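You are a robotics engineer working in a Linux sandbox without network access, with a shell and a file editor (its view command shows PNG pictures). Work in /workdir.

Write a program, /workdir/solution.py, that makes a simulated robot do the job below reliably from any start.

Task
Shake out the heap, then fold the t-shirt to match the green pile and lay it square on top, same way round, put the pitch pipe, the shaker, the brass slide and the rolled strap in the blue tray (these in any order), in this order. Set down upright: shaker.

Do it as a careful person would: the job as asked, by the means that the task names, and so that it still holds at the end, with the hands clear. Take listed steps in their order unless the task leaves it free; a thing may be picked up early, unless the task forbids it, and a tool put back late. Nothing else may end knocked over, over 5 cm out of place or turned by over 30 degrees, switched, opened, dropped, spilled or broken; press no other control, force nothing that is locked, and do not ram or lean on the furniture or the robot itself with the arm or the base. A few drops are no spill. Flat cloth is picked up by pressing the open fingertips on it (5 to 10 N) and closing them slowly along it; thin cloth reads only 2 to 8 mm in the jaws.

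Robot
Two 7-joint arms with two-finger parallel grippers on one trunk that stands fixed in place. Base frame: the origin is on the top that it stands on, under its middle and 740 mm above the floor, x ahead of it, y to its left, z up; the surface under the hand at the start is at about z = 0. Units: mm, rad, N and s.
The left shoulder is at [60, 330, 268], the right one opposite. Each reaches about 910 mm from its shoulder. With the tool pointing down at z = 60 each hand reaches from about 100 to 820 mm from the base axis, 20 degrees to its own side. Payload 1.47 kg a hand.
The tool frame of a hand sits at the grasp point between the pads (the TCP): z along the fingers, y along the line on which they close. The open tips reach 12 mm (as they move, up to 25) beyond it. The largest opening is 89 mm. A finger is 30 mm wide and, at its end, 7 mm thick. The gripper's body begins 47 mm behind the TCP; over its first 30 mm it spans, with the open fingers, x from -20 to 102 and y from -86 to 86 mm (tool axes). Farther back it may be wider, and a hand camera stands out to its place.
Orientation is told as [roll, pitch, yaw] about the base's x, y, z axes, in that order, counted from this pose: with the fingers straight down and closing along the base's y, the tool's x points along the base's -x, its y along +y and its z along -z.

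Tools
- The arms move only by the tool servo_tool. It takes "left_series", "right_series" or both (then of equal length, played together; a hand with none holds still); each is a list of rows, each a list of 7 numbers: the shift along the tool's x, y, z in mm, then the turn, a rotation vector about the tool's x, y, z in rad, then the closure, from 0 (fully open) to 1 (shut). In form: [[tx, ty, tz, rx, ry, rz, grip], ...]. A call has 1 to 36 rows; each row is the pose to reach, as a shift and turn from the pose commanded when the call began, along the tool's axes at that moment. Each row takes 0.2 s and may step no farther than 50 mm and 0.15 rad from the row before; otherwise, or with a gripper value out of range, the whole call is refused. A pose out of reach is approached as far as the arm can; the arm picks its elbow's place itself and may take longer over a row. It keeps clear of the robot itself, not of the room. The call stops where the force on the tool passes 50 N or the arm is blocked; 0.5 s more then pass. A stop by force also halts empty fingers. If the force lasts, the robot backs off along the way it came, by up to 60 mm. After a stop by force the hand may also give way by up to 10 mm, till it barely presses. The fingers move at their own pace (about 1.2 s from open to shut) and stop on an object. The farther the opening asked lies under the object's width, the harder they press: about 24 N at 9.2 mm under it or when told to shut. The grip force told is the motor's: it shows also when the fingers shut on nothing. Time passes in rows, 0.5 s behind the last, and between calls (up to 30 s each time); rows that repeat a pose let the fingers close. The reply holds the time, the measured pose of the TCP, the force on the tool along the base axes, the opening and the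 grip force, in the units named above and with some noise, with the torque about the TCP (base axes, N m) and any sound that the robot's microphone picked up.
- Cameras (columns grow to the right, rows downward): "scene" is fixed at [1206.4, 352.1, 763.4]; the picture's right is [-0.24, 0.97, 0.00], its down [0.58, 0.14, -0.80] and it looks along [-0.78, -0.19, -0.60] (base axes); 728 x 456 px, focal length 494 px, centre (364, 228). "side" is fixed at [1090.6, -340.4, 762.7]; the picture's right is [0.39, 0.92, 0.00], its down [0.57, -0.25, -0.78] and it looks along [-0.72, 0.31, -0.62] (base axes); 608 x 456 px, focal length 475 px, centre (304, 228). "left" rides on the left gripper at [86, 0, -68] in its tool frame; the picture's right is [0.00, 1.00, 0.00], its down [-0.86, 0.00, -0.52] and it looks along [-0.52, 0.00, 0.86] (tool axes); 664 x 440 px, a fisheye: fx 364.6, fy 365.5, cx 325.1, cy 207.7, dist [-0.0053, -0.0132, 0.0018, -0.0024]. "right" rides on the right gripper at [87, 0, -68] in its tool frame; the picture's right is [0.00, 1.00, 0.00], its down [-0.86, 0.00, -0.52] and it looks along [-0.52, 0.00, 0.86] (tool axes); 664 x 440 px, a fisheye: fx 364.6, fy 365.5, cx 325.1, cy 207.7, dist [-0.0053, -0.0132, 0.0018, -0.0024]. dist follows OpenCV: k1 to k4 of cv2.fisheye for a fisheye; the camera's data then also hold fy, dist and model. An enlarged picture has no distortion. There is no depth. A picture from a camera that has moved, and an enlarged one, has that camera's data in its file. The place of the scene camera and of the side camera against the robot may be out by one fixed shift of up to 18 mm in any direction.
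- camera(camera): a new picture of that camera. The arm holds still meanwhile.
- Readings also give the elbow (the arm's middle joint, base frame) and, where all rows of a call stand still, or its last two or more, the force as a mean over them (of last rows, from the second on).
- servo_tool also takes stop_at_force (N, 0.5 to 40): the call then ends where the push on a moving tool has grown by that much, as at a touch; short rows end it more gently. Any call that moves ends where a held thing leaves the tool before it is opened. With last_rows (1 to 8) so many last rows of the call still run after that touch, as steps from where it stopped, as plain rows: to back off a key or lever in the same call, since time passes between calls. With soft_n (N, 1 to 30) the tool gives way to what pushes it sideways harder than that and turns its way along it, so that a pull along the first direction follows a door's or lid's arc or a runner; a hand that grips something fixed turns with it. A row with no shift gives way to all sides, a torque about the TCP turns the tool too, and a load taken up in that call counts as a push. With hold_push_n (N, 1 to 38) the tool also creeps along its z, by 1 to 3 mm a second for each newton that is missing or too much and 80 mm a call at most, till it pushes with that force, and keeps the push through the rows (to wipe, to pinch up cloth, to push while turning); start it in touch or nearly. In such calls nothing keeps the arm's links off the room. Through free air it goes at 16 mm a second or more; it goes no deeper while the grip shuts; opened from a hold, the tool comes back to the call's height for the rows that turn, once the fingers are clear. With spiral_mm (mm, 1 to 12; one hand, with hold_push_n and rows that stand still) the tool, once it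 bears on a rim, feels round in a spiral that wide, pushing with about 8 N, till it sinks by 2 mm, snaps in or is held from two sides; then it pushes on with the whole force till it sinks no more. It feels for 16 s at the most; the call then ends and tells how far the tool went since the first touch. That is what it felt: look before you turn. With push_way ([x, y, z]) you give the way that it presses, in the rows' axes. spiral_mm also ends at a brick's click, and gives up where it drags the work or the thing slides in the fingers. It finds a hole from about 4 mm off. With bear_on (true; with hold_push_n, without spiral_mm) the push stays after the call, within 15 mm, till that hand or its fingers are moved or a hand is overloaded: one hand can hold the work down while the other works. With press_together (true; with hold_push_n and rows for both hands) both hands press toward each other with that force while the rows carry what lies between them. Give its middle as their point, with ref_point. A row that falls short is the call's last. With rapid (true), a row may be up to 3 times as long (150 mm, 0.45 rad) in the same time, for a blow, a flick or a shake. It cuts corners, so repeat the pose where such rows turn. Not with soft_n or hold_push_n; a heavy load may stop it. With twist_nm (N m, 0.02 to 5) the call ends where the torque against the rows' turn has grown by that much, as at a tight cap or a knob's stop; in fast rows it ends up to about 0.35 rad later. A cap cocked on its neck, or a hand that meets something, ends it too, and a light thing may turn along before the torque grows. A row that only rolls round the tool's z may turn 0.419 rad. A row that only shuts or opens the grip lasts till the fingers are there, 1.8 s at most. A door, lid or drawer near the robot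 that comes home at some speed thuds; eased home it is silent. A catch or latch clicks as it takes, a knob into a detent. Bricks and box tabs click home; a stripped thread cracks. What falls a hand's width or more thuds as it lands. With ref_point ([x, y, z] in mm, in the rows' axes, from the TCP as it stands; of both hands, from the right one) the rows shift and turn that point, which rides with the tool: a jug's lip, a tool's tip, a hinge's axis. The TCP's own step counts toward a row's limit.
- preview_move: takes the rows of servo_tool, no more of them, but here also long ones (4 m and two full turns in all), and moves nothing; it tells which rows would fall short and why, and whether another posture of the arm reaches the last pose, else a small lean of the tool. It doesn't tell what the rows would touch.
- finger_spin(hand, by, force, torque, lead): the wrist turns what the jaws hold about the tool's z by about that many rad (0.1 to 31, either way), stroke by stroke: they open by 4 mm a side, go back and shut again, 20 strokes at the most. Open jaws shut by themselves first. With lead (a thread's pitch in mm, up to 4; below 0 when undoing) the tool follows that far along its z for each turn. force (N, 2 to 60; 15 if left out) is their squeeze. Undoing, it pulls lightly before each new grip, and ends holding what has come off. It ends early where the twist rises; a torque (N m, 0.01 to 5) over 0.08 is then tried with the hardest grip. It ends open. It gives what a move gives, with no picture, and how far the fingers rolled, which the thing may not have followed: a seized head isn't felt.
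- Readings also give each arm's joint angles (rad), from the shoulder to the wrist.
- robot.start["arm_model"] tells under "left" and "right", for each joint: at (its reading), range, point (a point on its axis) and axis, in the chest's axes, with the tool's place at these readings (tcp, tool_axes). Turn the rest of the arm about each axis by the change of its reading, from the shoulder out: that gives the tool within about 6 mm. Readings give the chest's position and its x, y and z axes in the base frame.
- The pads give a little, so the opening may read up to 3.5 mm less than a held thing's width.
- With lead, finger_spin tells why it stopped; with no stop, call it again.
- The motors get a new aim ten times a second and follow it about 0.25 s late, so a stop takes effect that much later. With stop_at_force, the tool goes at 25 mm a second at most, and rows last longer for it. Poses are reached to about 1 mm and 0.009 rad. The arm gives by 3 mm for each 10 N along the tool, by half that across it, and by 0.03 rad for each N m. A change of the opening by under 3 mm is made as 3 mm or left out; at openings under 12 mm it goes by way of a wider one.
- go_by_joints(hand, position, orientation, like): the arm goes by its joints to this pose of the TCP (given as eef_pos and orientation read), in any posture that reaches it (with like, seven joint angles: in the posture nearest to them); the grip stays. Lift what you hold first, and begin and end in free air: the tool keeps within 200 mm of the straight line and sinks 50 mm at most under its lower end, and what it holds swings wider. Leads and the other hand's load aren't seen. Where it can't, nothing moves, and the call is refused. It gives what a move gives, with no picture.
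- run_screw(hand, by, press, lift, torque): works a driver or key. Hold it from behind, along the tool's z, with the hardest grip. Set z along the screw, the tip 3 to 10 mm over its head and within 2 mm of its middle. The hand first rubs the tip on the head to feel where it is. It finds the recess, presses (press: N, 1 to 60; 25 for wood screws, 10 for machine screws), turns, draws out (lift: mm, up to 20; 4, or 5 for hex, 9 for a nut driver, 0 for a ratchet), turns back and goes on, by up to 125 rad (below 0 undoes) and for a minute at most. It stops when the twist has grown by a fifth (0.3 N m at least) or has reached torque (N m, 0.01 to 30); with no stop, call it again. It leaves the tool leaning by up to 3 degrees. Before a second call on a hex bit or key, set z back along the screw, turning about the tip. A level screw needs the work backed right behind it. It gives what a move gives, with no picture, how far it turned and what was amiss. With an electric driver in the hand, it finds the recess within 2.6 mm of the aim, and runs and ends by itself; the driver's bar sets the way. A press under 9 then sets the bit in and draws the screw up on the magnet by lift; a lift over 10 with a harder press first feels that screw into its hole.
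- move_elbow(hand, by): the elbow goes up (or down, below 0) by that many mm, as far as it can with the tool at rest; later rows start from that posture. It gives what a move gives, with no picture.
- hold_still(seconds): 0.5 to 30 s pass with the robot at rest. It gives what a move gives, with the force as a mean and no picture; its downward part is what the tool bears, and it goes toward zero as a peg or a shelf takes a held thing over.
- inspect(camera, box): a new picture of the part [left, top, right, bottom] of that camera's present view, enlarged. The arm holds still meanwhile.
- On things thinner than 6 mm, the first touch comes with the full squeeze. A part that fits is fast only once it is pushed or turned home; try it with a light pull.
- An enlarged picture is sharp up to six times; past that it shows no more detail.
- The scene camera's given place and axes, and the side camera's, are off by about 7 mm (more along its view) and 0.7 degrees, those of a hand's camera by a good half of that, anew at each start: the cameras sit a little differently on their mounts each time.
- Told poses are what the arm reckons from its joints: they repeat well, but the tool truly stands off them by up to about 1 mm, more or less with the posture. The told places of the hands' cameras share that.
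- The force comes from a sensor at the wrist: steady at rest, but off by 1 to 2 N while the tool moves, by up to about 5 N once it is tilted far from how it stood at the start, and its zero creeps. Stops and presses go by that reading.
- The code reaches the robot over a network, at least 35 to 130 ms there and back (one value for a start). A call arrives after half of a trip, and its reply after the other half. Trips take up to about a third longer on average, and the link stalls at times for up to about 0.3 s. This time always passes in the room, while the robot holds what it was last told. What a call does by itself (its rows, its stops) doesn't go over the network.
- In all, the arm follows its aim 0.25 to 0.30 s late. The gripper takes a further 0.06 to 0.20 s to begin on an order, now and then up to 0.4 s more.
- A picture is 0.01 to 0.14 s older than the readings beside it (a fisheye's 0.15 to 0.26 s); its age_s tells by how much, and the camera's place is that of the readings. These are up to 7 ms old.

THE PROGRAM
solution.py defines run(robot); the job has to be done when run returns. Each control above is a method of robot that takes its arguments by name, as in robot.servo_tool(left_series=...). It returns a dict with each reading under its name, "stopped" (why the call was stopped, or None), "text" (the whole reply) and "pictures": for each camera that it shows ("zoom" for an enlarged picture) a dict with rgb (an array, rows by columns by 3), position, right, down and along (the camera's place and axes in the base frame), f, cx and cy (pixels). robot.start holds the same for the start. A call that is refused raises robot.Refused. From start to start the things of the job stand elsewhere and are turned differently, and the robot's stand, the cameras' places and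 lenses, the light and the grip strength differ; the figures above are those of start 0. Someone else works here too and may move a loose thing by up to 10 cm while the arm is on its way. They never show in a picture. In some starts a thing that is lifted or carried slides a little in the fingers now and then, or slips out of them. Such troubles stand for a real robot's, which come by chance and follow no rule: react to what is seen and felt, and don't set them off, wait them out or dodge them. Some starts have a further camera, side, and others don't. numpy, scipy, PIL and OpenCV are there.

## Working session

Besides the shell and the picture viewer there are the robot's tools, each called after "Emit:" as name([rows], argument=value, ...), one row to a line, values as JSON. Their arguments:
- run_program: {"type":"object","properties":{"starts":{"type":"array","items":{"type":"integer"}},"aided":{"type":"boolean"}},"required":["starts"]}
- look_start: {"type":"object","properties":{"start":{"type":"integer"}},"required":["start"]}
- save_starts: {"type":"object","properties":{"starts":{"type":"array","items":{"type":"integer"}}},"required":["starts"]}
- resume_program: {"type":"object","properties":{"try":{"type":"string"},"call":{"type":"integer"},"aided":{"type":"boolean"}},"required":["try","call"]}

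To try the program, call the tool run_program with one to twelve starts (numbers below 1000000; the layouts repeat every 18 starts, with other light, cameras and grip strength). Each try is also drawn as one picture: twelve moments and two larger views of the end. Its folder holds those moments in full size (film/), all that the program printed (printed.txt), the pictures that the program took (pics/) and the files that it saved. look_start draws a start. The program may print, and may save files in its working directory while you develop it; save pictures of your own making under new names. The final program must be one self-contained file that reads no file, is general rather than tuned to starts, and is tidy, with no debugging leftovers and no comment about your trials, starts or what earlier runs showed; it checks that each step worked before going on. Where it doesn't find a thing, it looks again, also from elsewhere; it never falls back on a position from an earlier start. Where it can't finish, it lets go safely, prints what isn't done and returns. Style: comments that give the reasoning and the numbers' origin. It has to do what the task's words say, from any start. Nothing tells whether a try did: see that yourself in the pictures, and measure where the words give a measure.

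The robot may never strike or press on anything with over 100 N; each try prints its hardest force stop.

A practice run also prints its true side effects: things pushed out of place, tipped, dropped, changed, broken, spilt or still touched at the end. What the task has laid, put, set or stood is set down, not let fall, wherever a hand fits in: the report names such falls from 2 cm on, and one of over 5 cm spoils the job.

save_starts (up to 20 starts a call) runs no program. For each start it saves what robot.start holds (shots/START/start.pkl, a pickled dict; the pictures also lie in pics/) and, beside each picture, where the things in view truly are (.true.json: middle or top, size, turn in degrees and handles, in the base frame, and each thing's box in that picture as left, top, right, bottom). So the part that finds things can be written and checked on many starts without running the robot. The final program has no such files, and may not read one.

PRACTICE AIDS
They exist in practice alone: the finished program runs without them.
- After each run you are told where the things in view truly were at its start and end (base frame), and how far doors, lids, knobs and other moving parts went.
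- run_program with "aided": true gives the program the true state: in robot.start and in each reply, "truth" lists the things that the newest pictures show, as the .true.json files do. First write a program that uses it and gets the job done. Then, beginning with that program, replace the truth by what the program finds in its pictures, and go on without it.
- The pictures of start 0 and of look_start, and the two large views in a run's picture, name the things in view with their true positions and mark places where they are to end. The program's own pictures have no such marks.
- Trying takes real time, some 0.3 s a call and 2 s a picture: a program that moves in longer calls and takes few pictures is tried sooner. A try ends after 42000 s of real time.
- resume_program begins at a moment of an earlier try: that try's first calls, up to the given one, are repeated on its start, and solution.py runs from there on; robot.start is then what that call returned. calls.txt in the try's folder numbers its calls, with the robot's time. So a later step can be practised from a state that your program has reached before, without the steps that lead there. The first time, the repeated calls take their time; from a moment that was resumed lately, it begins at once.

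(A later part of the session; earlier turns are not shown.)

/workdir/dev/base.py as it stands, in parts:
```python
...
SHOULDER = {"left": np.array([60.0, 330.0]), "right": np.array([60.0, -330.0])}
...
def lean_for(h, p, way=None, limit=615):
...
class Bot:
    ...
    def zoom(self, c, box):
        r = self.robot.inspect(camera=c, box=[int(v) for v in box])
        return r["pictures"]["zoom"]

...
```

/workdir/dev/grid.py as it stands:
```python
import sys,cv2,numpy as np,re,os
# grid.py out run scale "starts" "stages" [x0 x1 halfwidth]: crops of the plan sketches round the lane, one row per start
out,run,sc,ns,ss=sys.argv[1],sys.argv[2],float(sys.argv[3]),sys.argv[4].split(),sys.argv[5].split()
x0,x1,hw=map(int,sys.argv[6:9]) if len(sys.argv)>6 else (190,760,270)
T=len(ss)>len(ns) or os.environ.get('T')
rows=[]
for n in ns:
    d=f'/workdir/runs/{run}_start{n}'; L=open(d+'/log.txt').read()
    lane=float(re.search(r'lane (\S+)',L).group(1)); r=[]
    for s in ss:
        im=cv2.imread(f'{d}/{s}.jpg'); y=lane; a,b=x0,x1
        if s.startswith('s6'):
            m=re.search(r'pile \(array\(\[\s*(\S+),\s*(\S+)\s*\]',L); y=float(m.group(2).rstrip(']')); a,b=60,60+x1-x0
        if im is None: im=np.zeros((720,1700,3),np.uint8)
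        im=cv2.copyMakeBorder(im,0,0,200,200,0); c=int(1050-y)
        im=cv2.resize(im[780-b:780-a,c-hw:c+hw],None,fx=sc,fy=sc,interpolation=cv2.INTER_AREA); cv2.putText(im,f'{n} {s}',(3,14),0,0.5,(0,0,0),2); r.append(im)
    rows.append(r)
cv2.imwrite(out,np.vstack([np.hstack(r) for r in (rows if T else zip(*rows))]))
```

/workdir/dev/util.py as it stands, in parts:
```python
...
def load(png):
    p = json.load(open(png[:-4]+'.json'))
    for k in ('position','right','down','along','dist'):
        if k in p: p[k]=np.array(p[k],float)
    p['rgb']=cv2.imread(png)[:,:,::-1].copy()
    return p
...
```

```bash
cd /workdir; sed -i 's|m=re.search(r.pile .*$|m=re.search(r"pile \\(array\\(\\[\\s*([-\\d.]+)\\s*,\\s*([-\\d.]+)",L); y=float(m.group(2)); a,b=60,60+x1-x0|' dev/grid.py; grep -n "pile" dev/grid.py; T=1 python3 dev/grid.py viz/m1.png 010 0.5 "0 1 2 3 4" "s3 s40 s41 s5 s6"; cat runs/010_start16/log.txt | cut -c1-260 | tail -42
```

```text
13:            m=re.search(r"pile \(array\(\[\s*([-\d.]+)\s*,\s*([-\d.]+)",L); y=float(m.group(2)); a,b=60,60+x1-x0
sleeve -1 91.86591292109466 184.18866925873627
  t=73.5 dt=1.4 wall=7 n=4 {'rapid': True} l:[329.3, 581.1, 381.6] e=2 F[-0.2, 0.0, 0.4] w=88.7 r:[267.3, -370.8, 125.5] e=1 F[-0.4, 0.4, 0.5] w=25.7
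  t=74.9 dt=1.4 wall=30 n=4  r:[268.3, -371.0, 28.5] e=4 F[-1.9, 1.6, 10.6] w=26.0
  t=82.3 dt=7.4 wall=385 n=10  r:[267.0, -196.0, 43.0] e=3 F[-0.3, -0.2, 0.5] w=3.1
  t=84.1 dt=1.8 wall=87 n=3  r:[266.7, -186.5, 112.6] e=2 F[-0.6, 0.5, 0.3] w=38.4
  t=86.0 dt=1.9 wall=23 n=6 {'rapid': True} r:[373.9, -187.3, 542.3] e=1 F[0.1, 0.6, 0.1] w=88.7 l:[329.3, 581.3, 381.6] e=2 F[-0.2, -0.1, 0.4] w=88.7
  TRUTH right [[575.0, -44.0, 6.0], [562.0, -354.0, 6.0], [248.0, -242.0, 12.0], [279.0, -159.0, 27.0]] [180.0, -191.0, 2.0] 39.0 0.59
hem corner 1 -24.19746284317326 140.5942378716362
  t=88.8 dt=2.8 wall=11 n=6 {'rapid': True} l:[329.4, 581.3, 381.5] e=2 F[-0.2, 0.0, 0.3] w=88.7 r:[559.3, -57.3, 126.8] e=3 F[0.1, -0.3, -0.2] w=26.4
  t=90.2 dt=1.4 wall=29 n=4  r:[559.1, -57.3, 27.9] e=4 F[-0.8, -0.1, 3.6] w=26.4
  t=93.5 dt=3.3 wall=159 n=6  r:[558.5, -142.0, 38.1] e=3 F[-0.2, 0.7, 0.3] w=1.9
  t=96.1 dt=2.6 wall=74 n=3  r:[559.2, -152.7, 106.8] e=2 F[0.2, 0.0, 0.5] w=38.1
hem corner -1 -39.79414153228839 -161.1618526732606
  t=97.5 dt=1.4 wall=8 n=4 {'rapid': True} l:[329.4, 581.2, 381.4] e=2 F[-0.1, 0.2, 0.0] w=88.7 r:[543.9, -338.6, 125.9] e=1 F[-0.8, -0.2, 0.2] w=25.7
  t=98.9 dt=1.4 wall=25 n=4  r:[544.2, -336.6, 27.6] e=4 F[-1.4, 0.5, 6.5] w=25.7
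  t=106.3 dt=7.4 wall=335 n=6  r:[543.4, -231.0, 37.6] e=3 F[-0.2, 0.2, 0.5] w=4.7
  t=108.1 dt=1.8 wall=42 n=3  r:[542.7, -222.0, 107.0] e=2 F[-0.4, 0.0, 0.0] w=38.1
  t=110.1 dt=2.0 wall=7 n=6 {'rapid': True} r:[372.9, -188.0, 542.4] e=2 F[-0.2, -0.2, 0.3] w=88.7 l:[329.7, 580.7, 381.0] e=1 F[-0.1, 0.1, 0.0] w=88.7
  TRUTH right [[586.0, -146.0, 16.0], [565.0, -228.0, 22.0], [251.0, -242.0, 14.0], [281.0, -159.0, 26.0]] [180.0, -191.0, 2.0] 41.0 0.52
strip -423.46271087490453 0.7201570640545899 03:08:49
  t=113.5 dt=3.4 wall=9 n=9 {'rapid': True} l:[201.2, -104.2, 178.9] e=52 F[-0.1, 0.0, 0.0] w=30.1 r:[197.2, -245.3, 182.3] e=52 F[-0.4, 0.7, -0.1] w=30.1 left hand out of reach, approached as far as the arm can: row 8 (row 8: the arm would meet the other arm;
  t=116.2 dt=2.7 wall=7 n=5  l:[199.9, -109.6, 138.8] e=110 F[-0.2, 0.2, 0.2] w=30.1 r:[197.4, -244.7, 148.5] e=118 F[0.0, 0.2, 0.3] w=30.1 right hand out of reach, approached as far as the arm can: row 1 (row 1: the arm would meet the other arm; short by 6.0 
  t=117.0 dt=0.8 wall=2 n=1  l:[199.9, -109.6, 137.7] e=1 F[0.0, 0.0, 0.1] w=30.1 r:[197.2, -245.0, 146.8] e=0 F[0.2, 0.3, -0.1] w=30.1
  t=117.8 dt=0.8 wall=2 n=1  l:[200.1, -109.5, 135.5] e=0 F[-0.1, 0.1, 0.1] w=30.1 r:[197.2, -244.9, 144.8] e=0 F[-0.3, 0.4, 0.0] w=30.1
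  t=123.9 dt=6.1 wall=27 n=24  l:[586.4, -117.7, 44.1] e=1 F[-0.3, 0.1, 0.0] w=0.0 r:[585.3, -260.1, 43.9] e=1 F[-0.1, 0.2, 0.9] w=0.0
  t=125.9 dt=2.0 wall=34 n=3  l:[596.0, -117.3, 112.9] e=2 F[-0.3, -0.2, -0.3] w=38.1 r:[594.7, -260.2, 113.7] e=2 F[-0.1, 0.6, 0.2] w=38.1
  t=128.6 dt=2.7 wall=7 n=10 {'rapid': True} r:[463.6, -187.0, 446.3] e=1 F[-0.2, -0.1, 0.2] w=88.7 l:[327.8, 579.8, 381.8] e=3 F[-0.3, 0.2, -0.2] w=88.7
  TRUTH right [[586.0, -146.0, 16.0], [565.0, -227.0, 22.0], [251.0, -242.0, 14.0], [281.0, -159.0, 26.0]] [180.0, -191.0, 2.0] 41.0 0.52
packet [ 389. -186.] [ 1.0000000e+00 -2.4492936e-16] 430.0 196.0
  t=131.1 dt=2.5 wall=5 n=8 {'rapid': True} l:[327.8, 579.7, 381.8] e=3 F[-0.3, 0.1, 0.1] w=88.7 r:[188.0, -186.6, 127.3] e=2 F[0.6, 0.3, 0.3] w=39.1
  t=133.4 dt=2.3 wall=17 n=4  r:[188.8, -186.8, 28.4] e=1 F[0.3, 0.7, 0.0] w=39.1
  t=134.2 dt=0.8 wall=18 n=1  r:[188.7, -186.6, 26.2] e=1 F[0.0, 0.6, 0.7] w=39.1
  t=135.1 dt=0.9 wall=17 n=1  r:[189.2, -186.4, 25.5] e=1 F[0.1, -0.8, 5.1] w=39.7
  t=138.8 dt=3.7 wall=94 n=11  r:[338.0, -185.9, 329.9] e=1 F[0.2, 0.3, -0.1] w=2.5
  TRUTH scene [[521.0, -150.0, 14.0], [508.0, -211.0, 17.0], [281.0, -186.0, 86.0], [372.0, -79.0, 117.0]] [338.0, -191.0, 305.0] 318.0 0.31
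  TRUTH side [[521.0, -150.0, 14.0], [508.0, -211.0, 18.0], [293.0, -189.0, 84.0], [360.0, -73.0, 115.0]] [338.0, -191.0, 305.0] 318.0 0.31
  t=145.4 dt=6.6 wall=148 n=29  r:[68.8, -509.7, 86.6] e=0 F[0.4, 0.0, 0.4] w=2.5
  TRUTH scene [[451.0, -615.0, 4.0], [432.0, -728.0, 15.0], [215.0, -609.0, 50.0], [259.0, -504.0, 60.0]] [67.0, -513.0, 62.0] 92.0 0.47
  t=147.5 dt=2.1 wall=53 n=3  r:[56.7, -505.3, 157.1] e=1 F[0.0, 0.3, 0.2] w=49.9
  t=150.1 dt=2.6 wall=7 n=7 {'rapid': True} r:[204.6, -570.9, 376.8] e=1 F[-0.2, 0.4, 0.5] w=88.7 l:[328.1, 579.5, 381.6] e=3 F[-0.1, 0.0, 0.0] w=88.7
  TRUTH right [[452.0, -615.0, 3.0], [432.0, -728.0, 15.0], [215.0, -609.0, 50.0], [260.0, -504.0, 60.0]] [75.0, -520.0, 27.0] 91.0 0.46
final (array([ 271.94029827, -573.5585674 ]), array([ 0.90454317, -0.42638206]), np.float64(382.68863257540454), np.float64(194.46546819485866)) 03:16:35
```

View /workdir/viz/m1.png

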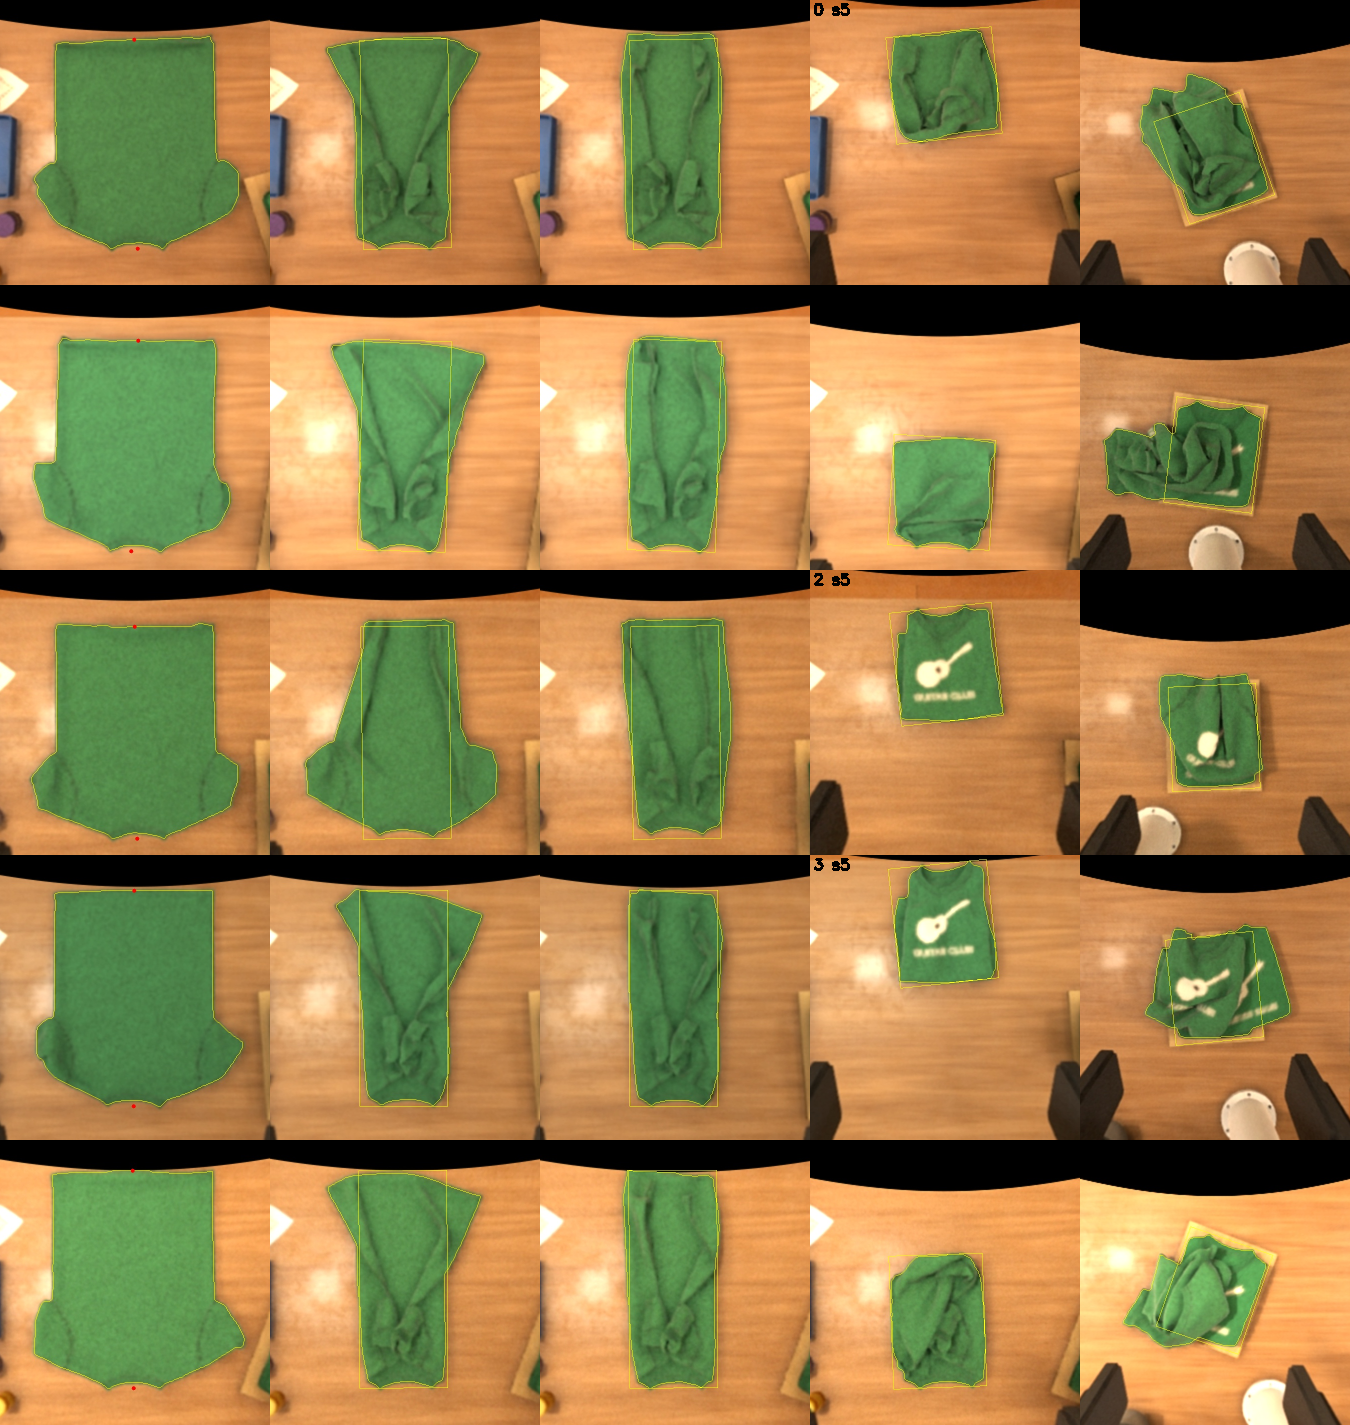

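```bash
cd /workdir; cat > /tmp/v.py <<'E'
import cv2,numpy as np
rows=[]
for n in (10,11,12):
    r=[]
    for s in ('s0','s1','s2'):
        im=cv2.imread(f'runs/010_start{n}/{s}.jpg')
        r.append(im[20:580,560:1400] if s=='s2' else im[0:560,820:1480])
    rows.append(np.hstack(r))
cv2.imwrite('viz/m3.png',cv2.resize(np.vstack(rows),None,fx=.72,fy=.72,interpolation=cv2.INTER_AREA))
E
python3 /tmp/v.py; grep -h "drag\|moved\|lane\|hem " runs/010_start1[012]/log.txt; ls runs/010_start0 runs/010_start0/pics runs/010_start0/film; tail -22 runs/010_start0/log.txt | cut -c1-230
```

```text
lane -41.455967518740806 189.0 -271.9119350374816
drag [ 0. 65.]
moved [-12  16] [2.46507884 9.24559928] [-6.6862915 -2.6862915]
hem [616.          15.38268427] [ 648.         -211.70562748] 229.33185852720058
lane -105.61364267672326 196.0 -350.61364267672326
drag [ 0. 90.]
moved [-14  26] [-1.82633508  5.81031663] [1.85786438 0.        ]
hem [627.55930778  -3.55930778] [ 704.         -215.89653634] 225.67737605226503
lane 3.0516102773308944 262.0 -241.9483897226691
drag [ 0. 50.]
moved [-8 10] [1.34523779 5.12402513] [-12.97056275  -2.        ]
hem [642.         109.73593129] [ 706.         -111.75440072] 230.55144148989342
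runs/010_start0:
calls.txt
film
film.png
log.txt
pics
printed.txt
s0.jpg
s1.jpg
s2.jpg
s3.jpg
s40.jpg
s41.jpg
s5.jpg
s6.jpg
solution.py

runs/010_start0/film:
00_0s.png
01_12s.png
02_30s.png
03_44s.png
04_56s.png
05_68s.png
06_83s.png
07_98s.png
08_113s.png
09_131s.png
10_147s.png
11_157s.png

runs/010_start0/pics:
000_left.json
000_left.png
000_right.json
000_right.png
000_scene.json
000_scene.png
000_side.json
000_side.png
002_left.json
002_left.png
003_right.json
003_right.png
005_right.json
005_right.png
008_right.json
008_right.png
018_scene.json
018_scene.png
023_zoom.json
023_zoom.png
024_left.json
024_left.png
031_scene.json
031_scene.png
036_zoom.json
036_zoom.png
037_left.json
037_left.png
053_zoom.json
053_zoom.png
054_left.json
054_left.png
067_zoom.json
067_zoom.png
068_left.json
068_left.png
076_zoom.json
076_zoom.png
077_left.json
077_left.png
082_scene.json
082_scene.png
083_side.json
083_side.png
085_scene.json
085_scene.png
088_zoom.json
088_zoom.png
089_right.json
089_right.png
  t=114.7 dt=1.8 wall=42 n=3  l:[634.0, 88.2, 104.3] e=4 F[-0.1, 0.5, -0.5] w=38.5
  t=116.9 dt=2.2 wall=7 n=7 {'rapid': True} l:[371.5, 120.8, 539.4] e=3 F[-0.1, 0.2, 0.0] w=88.9 r:[331.1, -580.4, 380.3] e=1 F[0.0, -0.1, 0.0] w=88.9
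  TRUTH left [[670.0, 164.0, 18.0], [657.0, 51.0, 21.0], [385.0, 82.0, 15.0], [404.0, 159.0, 20.0]] [276.0, 117.0, 3.0] 46.0 0.56
strip -414.683235779677 11.861210068540492 03:11:15
  t=119.4 dt=2.5 wall=6 n=8 {'rapid': True} l:[285.3, 188.2, 127.6] e=4 F[0.2, 0.2, 0.3] w=29.9 r:[290.4, 43.0, 127.6] e=3 F[0.3, 0.0, -0.2] w=29.5
  t=121.2 dt=1.8 wall=20 n=4  l:[286.8, 187.5, 29.5] e=4 F[-0.4, 0.2, 5.4] w=30.2 r:[291.1, 42.6, 28.4] e=4 F[-0.3, -0.2, 2.8] w=29.5
  t=131.2 dt=10.0 wall=344 n=19  l:[673.7, 194.0, 44.4] e=3 F[0.1, 0.3, -0.2] w=0.0 r:[678.4, 49.1, 45.0] e=3 F[-0.3, 0.6, 0.3] w=3.6
  t=134.0 dt=2.8 wall=69 n=3  l:[683.3, 192.9, 113.3] e=2 F[0.0, 0.2, 0.0] w=38.2 r:[687.6, 49.9, 113.6] e=2 F[0.5, 0.5, -0.2] w=37.4
  t=137.4 dt=3.4 wall=9 n=9 {'rapid': True} l:[462.2, 121.8, 444.1] e=3 F[0.1, 0.5, 0.0] w=88.6 r:[331.8, -580.3, 380.7] e=2 F[0.3, 0.0, -0.3] w=88.6
  TRUTH left [[666.0, 169.0, 18.0], [655.0, 60.0, 12.0], [576.0, 52.0, 18.0], [540.0, 140.0, 21.0]] [622.0, 46.0, 34.0] 78.0 0.29
packet [587.69625288 120.58555488] [0.9946026  0.10375774] 213.59262864340303 212.06629423885934
  t=140.8 dt=3.4 wall=11 n=9 {'rapid': True} l:[331.1, 581.1, 381.0] e=2 F[0.0, 0.2, -0.2] w=88.6 r:[499.3, 110.4, 127.9] e=3 F[0.1, 0.4, -0.1] w=40.0
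  t=142.2 dt=1.4 wall=39 n=4  r:[502.4, 110.0, 33.6] e=8 F[1.6, -0.2, 7.5] w=41.0
  t=146.7 dt=4.5 wall=154 n=11  r:[645.7, 126.5, 330.0] e=0 F[0.3, 1.1, -1.0] w=4.7
  TRUTH scene [[665.0, 187.0, 86.0], [605.0, 186.0, 2.0], [659.0, 151.0, 4.0], [659.0, 182.0, 282.0]] [680.0, 120.0, 180.0] 339.0 0.14
  TRUTH side [[666.0, 187.0, 86.0], [605.0, 186.0, 2.0], [659.0, 151.0, 4.0], [659.0, 182.0, 282.0]] [680.0, 120.0, 180.0] 339.0 0.14
  t=151.9 dt=5.2 wall=133 n=19  r:[244.1, -267.8, 86.6] e=3 F[1.9, 1.2, 2.2] w=4.7
  TRUTH scene [[439.0, -135.0, 32.0], [463.0, -107.0, 3.0], [497.0, -182.0, 8.0], [272.0, -215.0, 70.0]] [370.0, -285.0, 64.0] 98.0 0.32
  t=154.0 dt=2.1 wall=53 n=3  r:[231.6, -271.6, 155.8] e=2 F[0.5, 0.4, -0.2] w=49.7
  t=157.2 dt=3.2 wall=8 n=9 {'rapid': True} r:[276.7, -242.9, 374.8] e=1 F[-0.6, 0.9, -1.2] w=88.9 l:[329.8, 582.3, 379.9] e=2 F[0.1, 0.1, -0.1] w=88.6
  TRUTH right [[440.0, -134.0, 30.0], [463.0, -107.0, 3.0], [497.0, -182.0, 7.0], [278.0, -212.0, 70.0]] [378.0, -288.0, 65.0] 97.0 0.32
final (array([ 339.88600458, -213.10352366]), array([0.93501268, 0.35461427]), np.float64(278.30876153715496), np.float64(210.24203538942535)) 03:25:37
```

View /workdir/viz/m3.png

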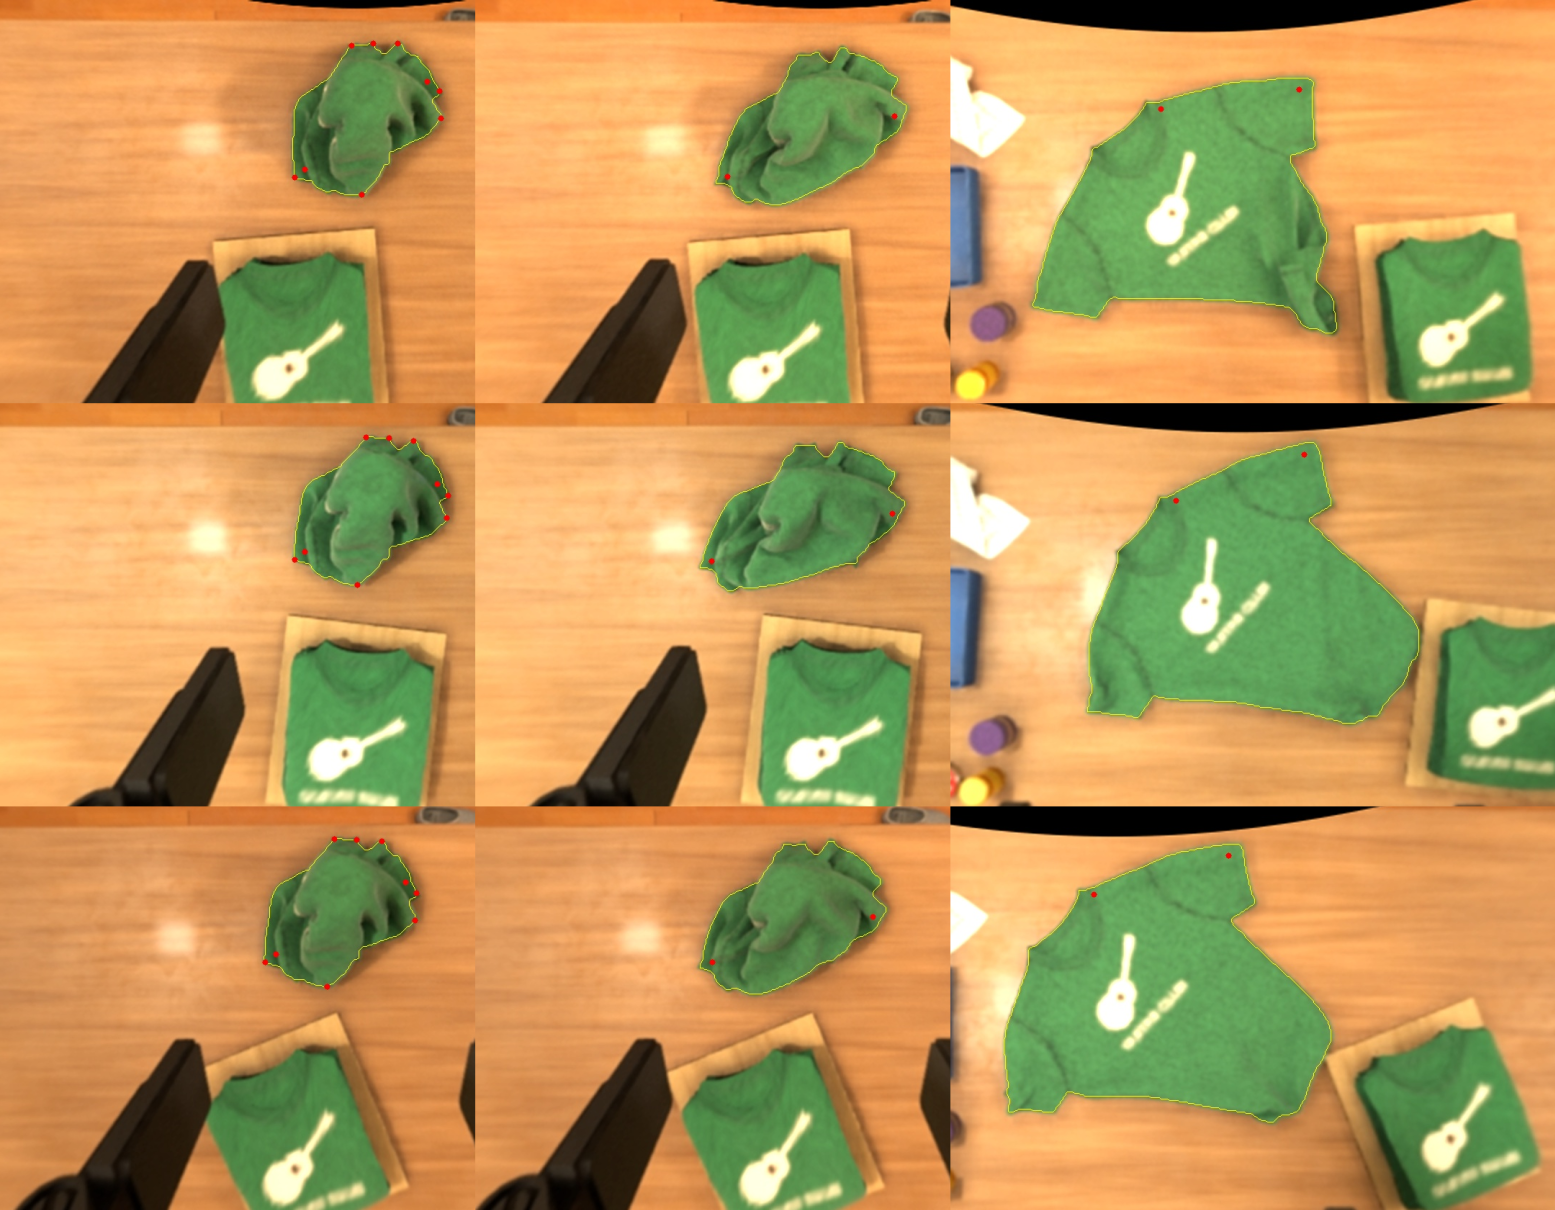

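```bash
cd /workdir; T=1 python3 dev/grid.py viz/m1.png 010 0.5 "0 1 2 3 4" "s2 s3"; T=1 python3 dev/grid.py viz/m2.png 010 0.5 "5 7 9 16 16" "s2 s3 s41"; python3 -c "
import cv2,numpy as np
cv2.imwrite('viz/m1.png',np.hstack([cv2.imread('viz/m1.png'),cv2.imread('viz/m2.png')]))"; grep -l "left the\|slipped\|leaves" runs/*/log.txt; ls runs/010_start16/pics | tail -12; ls runs/010_start2/pics | tail -14
```

```text
079_right.json
079_right.png
087_scene.json
087_scene.png
088_side.json
088_side.png
090_scene.json
090_scene.png
093_zoom.json
093_zoom.png
094_right.json
094_right.png
082_zoom.json
082_zoom.png
083_right.json
083_right.png
090_scene.json
090_scene.png
091_side.json
091_side.png
093_scene.json
093_scene.png
096_zoom.json
096_zoom.png
097_right.json
097_right.png
```

View /workdir/viz/m1.png

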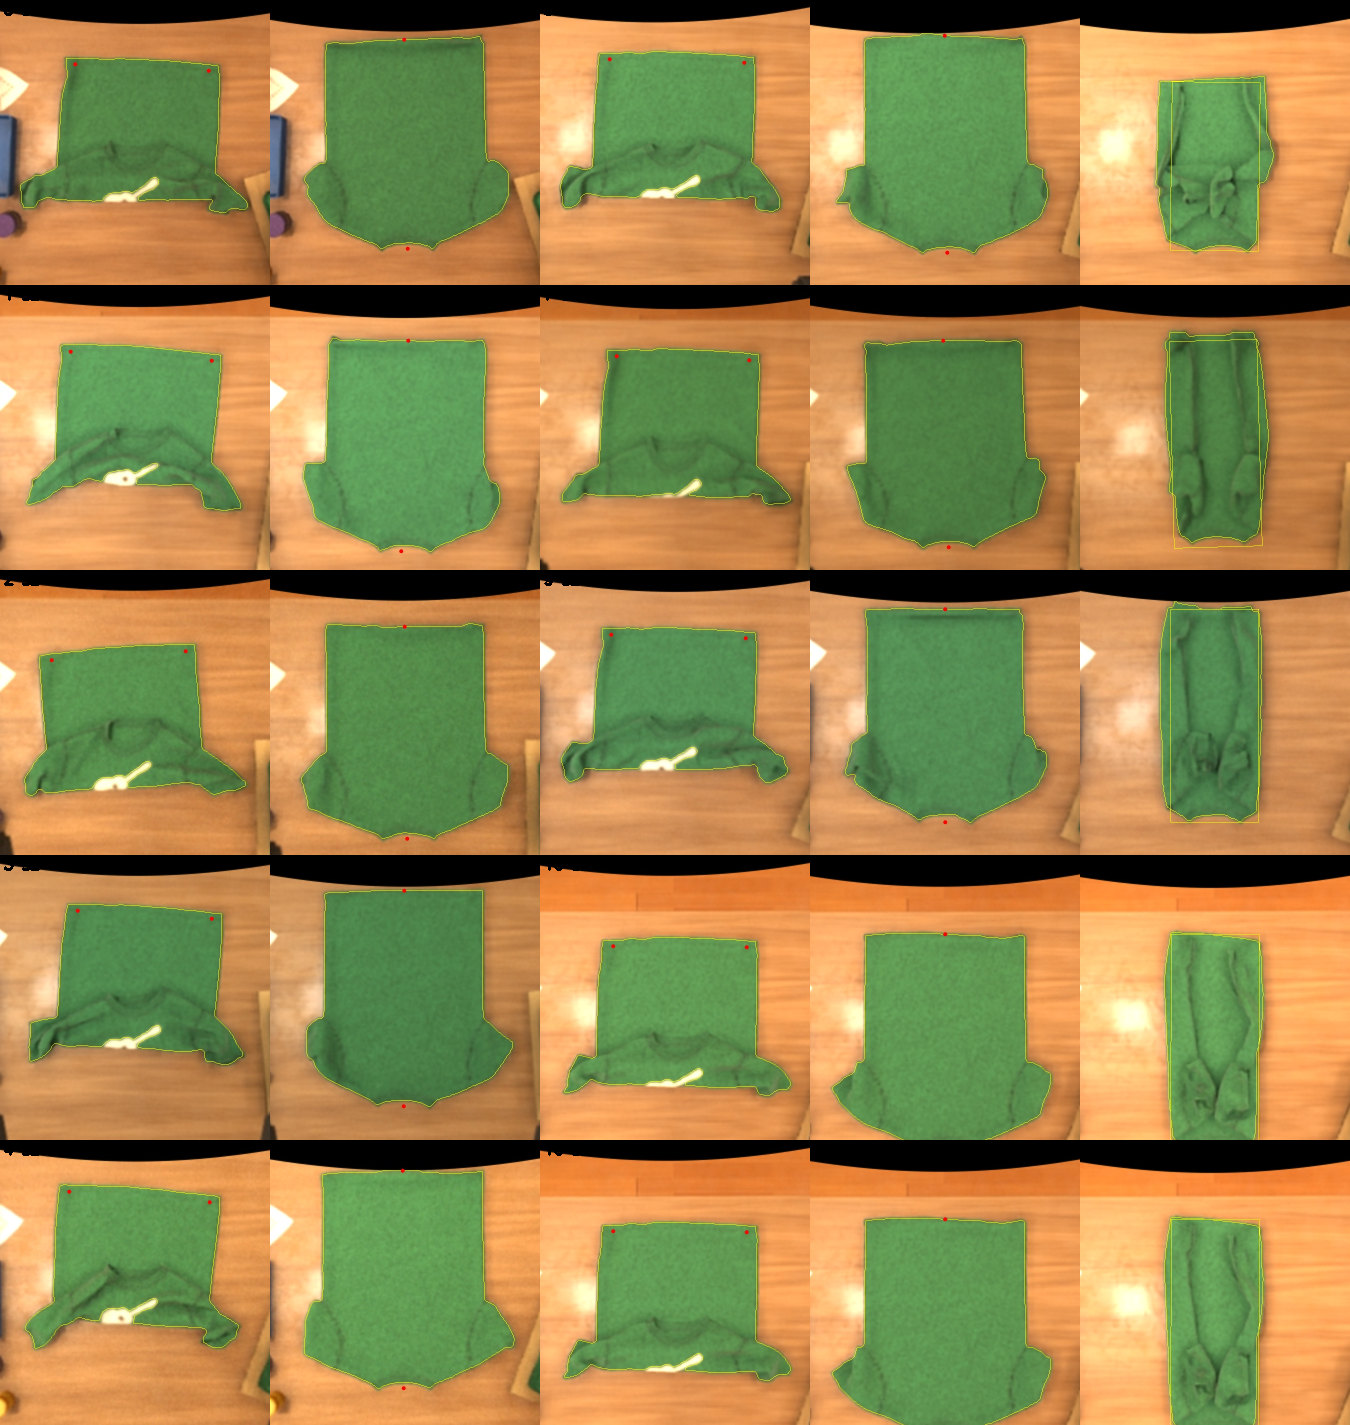

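```bash
cd /workdir; for n in 2 3 9 1; do grep -B1 "^packet" runs/010_start$n/log.txt | cut -c1-220; ls runs/010_start$n/pics/*zoom.png | tr '\n' ' '; echo; done; cat > /tmp/v.py <<'E'
import cv2,numpy as np,glob
def z(n,k): return cv2.resize(cv2.imread(sorted(glob.glob(f'runs/010_start{n}/pics/*zoom.png'))[k]),(500,473))
r1=np.hstack([z(2,-2),z(3,-2),z(9,-2)])
r2=np.hstack([z(2,-3),z(9,-3),z(16,-1)])
def s(p,box): 
    im=cv2.imread(p); return cv2.resize(im[box[1]:box[3],box[0]:box[2]],(500,473),interpolation=cv2.INTER_CUBIC)
r3=np.hstack([s('runs/010_start2/pics/091_side.png',(120,60,480,400)),s('runs/010_start16/pics/088_side.png',(60,30,420,370)),s('runs/010_start16/pics/087_scene.png',(120,0,480,340))])
cv2.imwrite('viz/m3.png',np.vstack([r1,r2,r3]))
E
python3 /tmp/v.py
```

```text
  TRUTH right [[629.0, -71.0, 7.0], [628.0, -146.0, 9.0], [582.0, -168.0, 9.0], [526.0, -45.0, 10.0]] [667.0, -106.0, 2.0] 40.0 0.29
packet [ 569.94312175 -121.42063777] [0.99405342 0.10889347] 227.67148203764646 204.5302942128314
runs/010_start2/pics/021_zoom.png runs/010_start2/pics/036_zoom.png runs/010_start2/pics/051_zoom.png runs/010_start2/pics/064_zoom.png runs/010_start2/pics/073_zoom.png runs/010_start2/pics/082_zoom.png runs/010_start2/pics/096_zoom.png 
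  TRUTH left [[654.0, 167.0, 10.0], [625.0, 77.0, 13.0], [632.0, 102.0, 19.0], [590.0, 184.0, 10.0]] [727.0, 120.0, 2.0] 40.0 0.29
packet [621.05861818 124.40324817] [0.9947032  0.10278885] 238.60354281728866 197.31584317276688
runs/010_start3/pics/022_zoom.png runs/010_start3/pics/036_zoom.png runs/010_start3/pics/051_zoom.png runs/010_start3/pics/065_zoom.png runs/010_start3/pics/075_zoom.png runs/010_start3/pics/088_zoom.png 
  TRUTH right [[658.0, -11.0, 9.0], [666.0, -95.0, 7.0], [569.0, -80.0, 11.0], [534.0, 2.0, 25.0]] [647.0, -65.0, 32.0] 58.0 0.28
packet [583. -52.] [ 1.0000000e+00 -2.4492936e-16] 202.0 212.00000000000003
runs/010_start9/pics/023_zoom.png runs/010_start9/pics/037_zoom.png runs/010_start9/pics/053_zoom.png runs/010_start9/pics/067_zoom.png runs/010_start9/pics/076_zoom.png runs/010_start9/pics/091_zoom.png 
  TRUTH left [[249.0, 101.0, 7.0], [265.0, 9.0, 26.0], [357.0, 0.0, 17.0], [343.0, 110.0, 15.0]] [242.0, 49.0, 2.0] 54.0 0.27
packet [343.83783529  49.98877506] [ 0.99830393 -0.05821732] 221.17854332949176 202.50352828009187
runs/010_start1/pics/022_zoom.png runs/010_start1/pics/036_zoom.png runs/010_start1/pics/053_zoom.png runs/010_start1/pics/067_zoom.png runs/010_start1/pics/075_zoom.png runs/010_start1/pics/087_zoom.png 
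```

View /workdir/viz/m3.png

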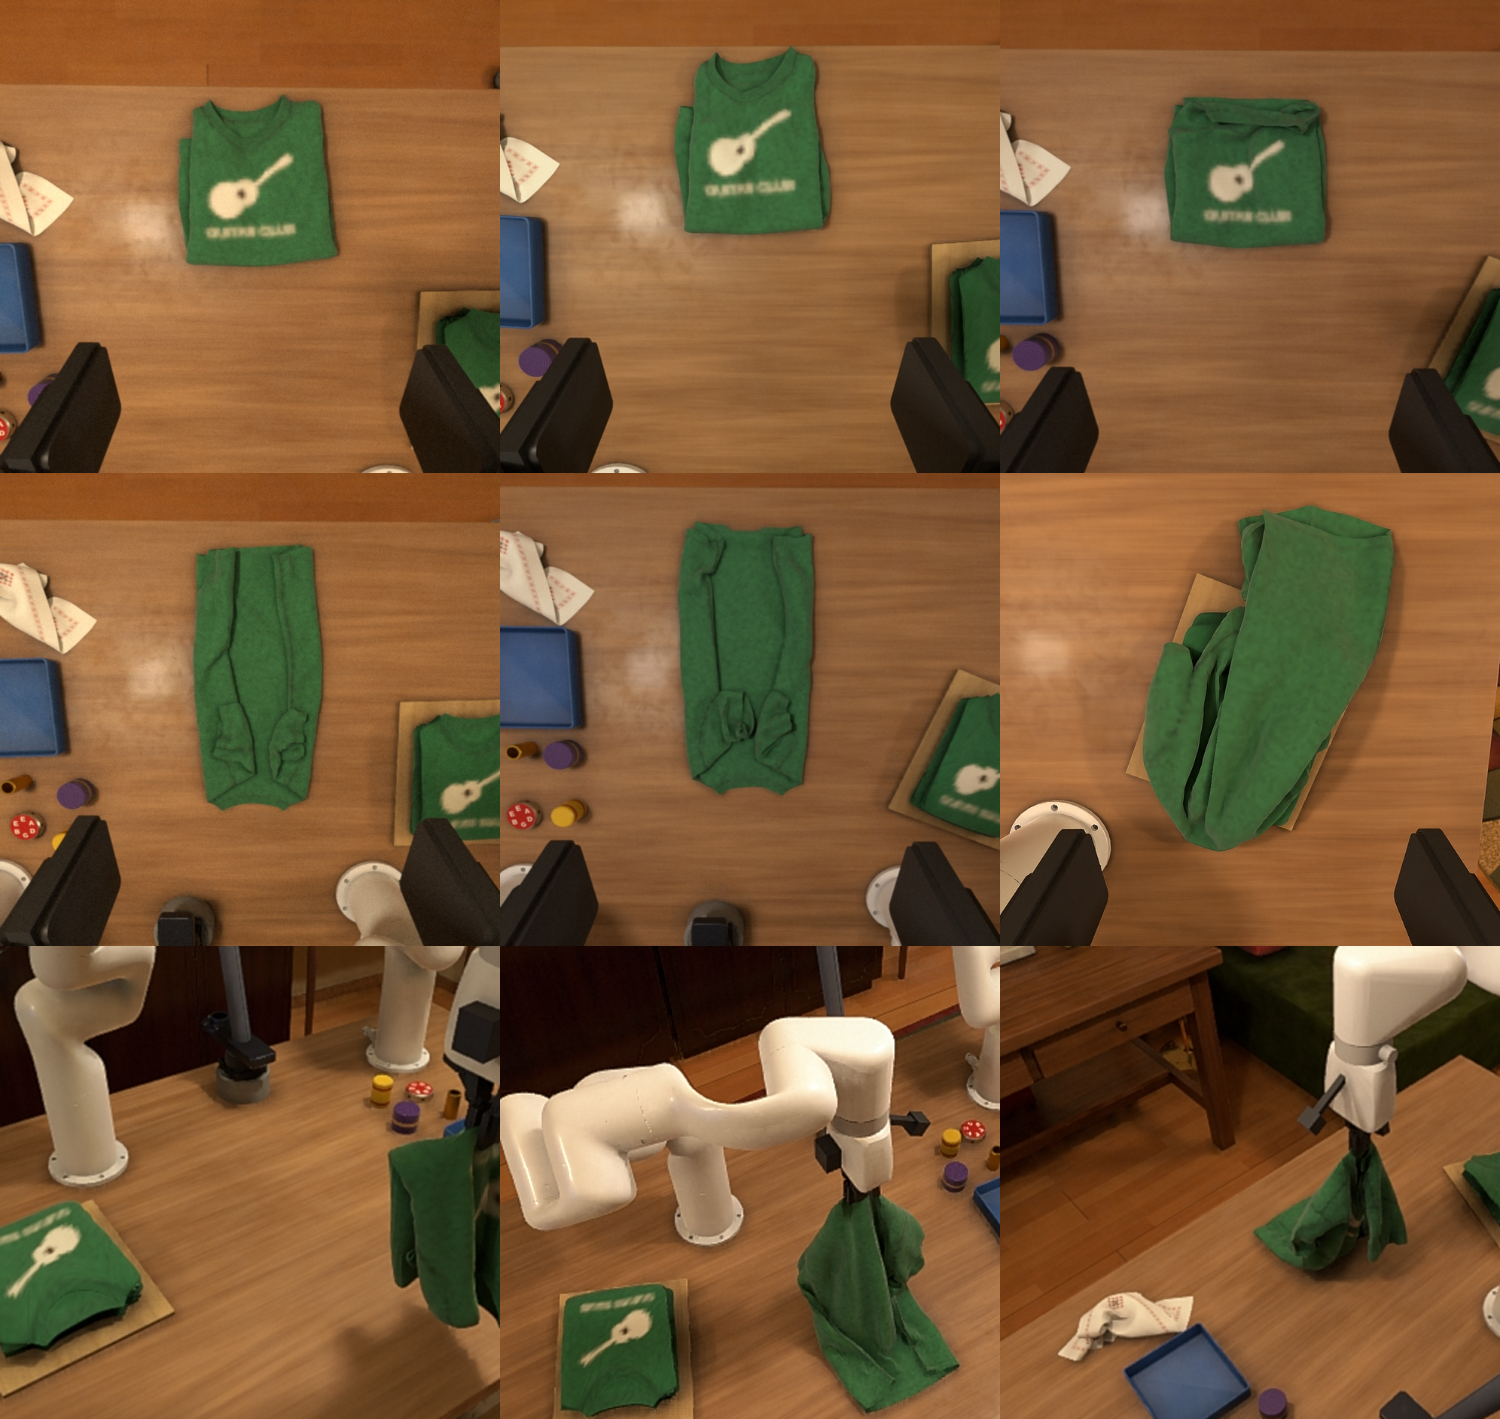

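```bash
cd /workdir; ls shots | tr '\n' ' '; cat dev/util.py; cat dev/e5p.py | head -70; python3 - <<'E'
import json,glob
t=json.load(open(glob.glob('shots/0/pics/*scene.true.json')[0]))
for k in (t if isinstance(t,list) else t.get('things',t)): print(k)
E
```

```text
0 1 10 11 12 13 14 15 16 17 2 3 4 5 6 7 8 9 import json, sys, glob, os
sys.path.insert(0,'/workdir/dev')
from base import *
def load(png):
    p = json.load(open(png[:-4]+'.json'))
    for k in ('position','right','down','along','dist'):
        if k in p: p[k]=np.array(p[k],float)
    p['rgb']=cv2.imread(png)[:,:,::-1].copy()
    return p
def ortho(pic, x0,x1,y0,y1, z=0, s=1.0):
    # rows: x from far (x1) to near (x0); cols: y from left (y1) to right (y0)
    X,Y=np.meshgrid(np.arange(x1,x0,-1/s),np.arange(y1,y0,-1/s),indexing='ij')
    uv=project(pic,np.stack([X,Y,np.full_like(X,z)],-1)).astype(np.float32)
    return cv2.remap(pic['rgb'],uv[...,0],uv[...,1],cv2.INTER_LINEAR)
import os,re
SIDE = {'left': 1, 'right': -1}
def other(h): return 'left' if h == 'right' else 'right'
def prev(b,h,poses):
    a=b.aim[h]; R=tool_axes(a[3:6])
    rows=[[float(v) for v in [*(R.T@(p[:3]-a[:3])),*Rotation.from_matrix(R.T@tool_axes(p[3:6])).as_rotvec(),p[6]]] for p in poses]
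    try: r=b.robot.preview_move(**{h+'_series':rows})
    except b.robot.Refused as e: return {'text':'REFUSED '+str(e)}
    return r
def via(b,h,a):
    hi=a.copy(); hi[2]+=130
    return [b.aim[h]+(hi-b.aim[h])*k for k in (.34,.67,1)]+[a]
def run(robot):
    b=Bot(robot); n=int(re.search(r'start(\d+)',os.getcwd()).group(1))
    home={h:b.pose(h,p=[400,SIDE[h]*380,300],yaw=np.pi,lean=[0,0],grip=0) for h in HANDS}
    b.fast({h:[home[h]]*2 for h in HANDS})
    first=True
    def short(r):
        t=r['text']
        m=re.findall(r'(meet the [a-z\' ]+|joint[a-z0-9 ]*|reach)[^;]*; short by ([0-9.]+)',t)
        return 'ok' if 'short' not in t and 'REF' not in t else (m[-1][0].replace('meet the ','')[:7]+m[-1][1] if m else t[:60])
    if n in (0,3):
        h='right'
        for z in ((85,27) if n==0 else (260,)):
          for yaw in (np.pi/2,-np.pi/2,np.pi):
            for lx,ly in ((0,0),(-.3,0),(-.6,0),(0,.4),(0,-.4)):
              out=[]
              for x in (160,180,200,220,240,260,280):
                a=b.pose(h,p=[x,-330,z],yaw=yaw,lean=[lx,ly],grip=.7)
                r=prev(b,h,via(b,h,a))
                if first or (x==160 and lx==0 and ly==0): log({k:v for k,v in r.items() if k!='truth'}); first=False
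                out.append(short(r))
              log(z,round(yaw,1),lx,ly,out)
        return
    for name in ('pitch pipe','shaker','brass slide','rolled strap'):
        t=thing(robot.start,name); c=np.array(t['centre']); log(name,c,t['size'],'r',round(np.linalg.norm(c[:2]-SHOULDER['left'])))
        for h in HANDS:
            for l in (0,.35):
                out=[]
                for yaw in np.arange(8)*np.pi/4:
                    cam=-np.array([np.cos(yaw),np.sin(yaw)])
                    a=b.pose(h,p=[*c[:2],30],yaw=yaw,grip=1-(t['size'][0]+16)/89)
                    a[3:5]=l*cam*np.sign(cam@(SHOULDER['left']-c[:2] if h=='left' else c[:2]-SHOULDER[h]))
                    out.append(short(prev(b,h,via(b,h,a))))
                log(' ',h,l,out)
    for p in ([250,None,420],):
        y=np.mean([thing(robot.start,k)['centre'][1] for k in ('pitch pipe','shaker')])
        b.fast({'left':[b.pose('left',p=[300,y,330],yaw=np.pi,lean=[0.15,0])]*2})
        robot.camera(camera='left'); robot.inspect(camera='left',box=[170,0,480,310])
{'name': 'green t-shirt', 'centre': [620.0, -365.0, 34.0], 'corners': [[614.0, -474.0, 9.0], [723.0, -385.0, 2.0], [541.0, -265.0, 5.0], [512.0, -349.0, 13.0]], 'top_z': 120.0, 'own_corners': [[551.0, -367.0, 2.0], [607.0, -366.0, 1.0], [652.0, -457.0, 1.0], [558.0, -285.0, 5.0]], 'lies_open': 0.21, 'neck': [712.0, -367.0, 2.0], 'box': [39, 257, 162, 341]}
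{'name': 'pitch pipe', 'centre': [236.0, 471.0, 9.0], 'size': [52.0, 52.0, 17.0], 'yaw': -90.0, 'tilt': 0, 'foot_top_z': [0.0, 17.0], 'box': [495, 242, 518, 259]}
{'name': 'lesson box', 'top': [454.0, 429.0, 4.0], 'size': [144.0, 154.0], 'yaw': -92.0}
{'name': 'shaker', 'centre': [219.0, 401.0, 26.0], 'size': [36.0, 36.0, 52.0], 'yaw': -100.0, 'tilt': 0, 'foot_top_z': [0.0, 52.0], 'box': [470, 224, 487, 249]}
{'name': 'brass slide', 'centre': [298.0, 468.0, 25.0], 'size': [25.0, 24.0, 50.0], 'yaw': -85.0, 'tilt': 0, 'foot_top_z': [0.0, 50.0], 'box': [499, 250, 514, 274]}
{'name': 'rolled strap', 'centre': [320.0, 366.0, 20.0], 'size': [46.0, 46.0, 40.0], 'yaw': -90.0, 'tilt': 0, 'foot_top_z': [0.0, 40.0], 'box': [449, 250, 472, 274]}
{'name': 'folded green t-shirt', 'centre': [318.0, -247.0, 39.0], 'size': [189.0, 229.0, 21.0], 'yaw': -71.0, 'tilt': 0, 'foot_top_z': [29.0, 50.0], 'box': [170, 191, 252, 246]}
{'name': 'folded green t-shirt', 'centre': [316.0, -242.0, 18.0], 'size': [189.0, 229.0, 21.0], 'yaw': -74.0, 'tilt': 0, 'foot_top_z': [6.0, 30.0], 'box': [173, 198, 256, 251]}
{'name': 'shirt board', 'centre': [314.0, -245.0, 4.0], 'size': [220.0, 260.0, 8.0], 'yaw': -73.0, 'tilt': 0, 'foot_top_z': [0.0, 8.0], 'box': [161, 197, 267, 263]}
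```

```bash
cd /workdir; cat > /tmp/p.py <<'E'
import sys; sys.path.insert(0,'dev')
from util import *
def truth(n):
    out={}
    for f in glob.glob(f'shots/{n}/pics/*.true.json'):
        t=json.load(open(f))
        for k in (t if isinstance(t,list) else t.get('things',t)):
            if k['name']=='folded green t-shirt' and k['centre'][2]<30: continue
            out[k['name']]=k
    return out
if __name__=='__main__':
  for n in range(18):
    T=truth(n); p=T['folded green t-shirt']; P=np.array(p['centre'][:2]); a=np.radians(p['yaw']+90); u=np.array([np.cos(a),np.sin(a)]); v=np.array([-u[1],u[0]])
    L=P+75*u+66*v; R0=P-100*u-66*v; L0=P-100*u+66*v
    h=T['green t-shirt']; s=pickle.load(open(f'shots/{n}/start.pkl','rb'))
    ly=min(T[k]['centre'][1] for k in ('shaker','rolled strap','pitch pipe','brass slide'))
    print(n,P,round(np.degrees(a)),'Lend d',round(np.linalg.norm(L-SHOULDER['left'])),'lean',np.hypot(*lean_for('left',[*L,90],limit=628)).round(2),'| start r R',round(np.linalg.norm(R0-SHOULDER['right'])),'L',round(np.linalg.norm(L0-SHOULDER['right'])),'far',np.max(np.array(h['corners'])[:,0]),'things y',ly,'tray',T['lesson box']['top'], np.round(s['chest axes'][0],3), s['chest position'])
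E
python3 /tmp/p.py; cp /tmp/p.py dev/tr.py
```

```text
0 [ 318. -247.] 19 Lend d 579 lean 0.0 | start r R 185 L 181 far 723.0 things y 366.0 tray [454.0, 429.0, 4.0] [ 1. -0.  0.] [-0.1, -0.1, 268.0]Traceback (most recent call last):
  File "/tmp/p.py", line 13, in <module>
    T=truth(n); p=T['folded green t-shirt']; P=np.array(p['centre'][:2]); a=np.radians(p['yaw']+90); u=np.array([np.cos(a),np.sin(a)]); v=np.array([-u[1],u[0]])
                  ~^^^^^^^^^^^^^^^^^^^^^^^^
KeyError: 'folded green t-shirt'
```

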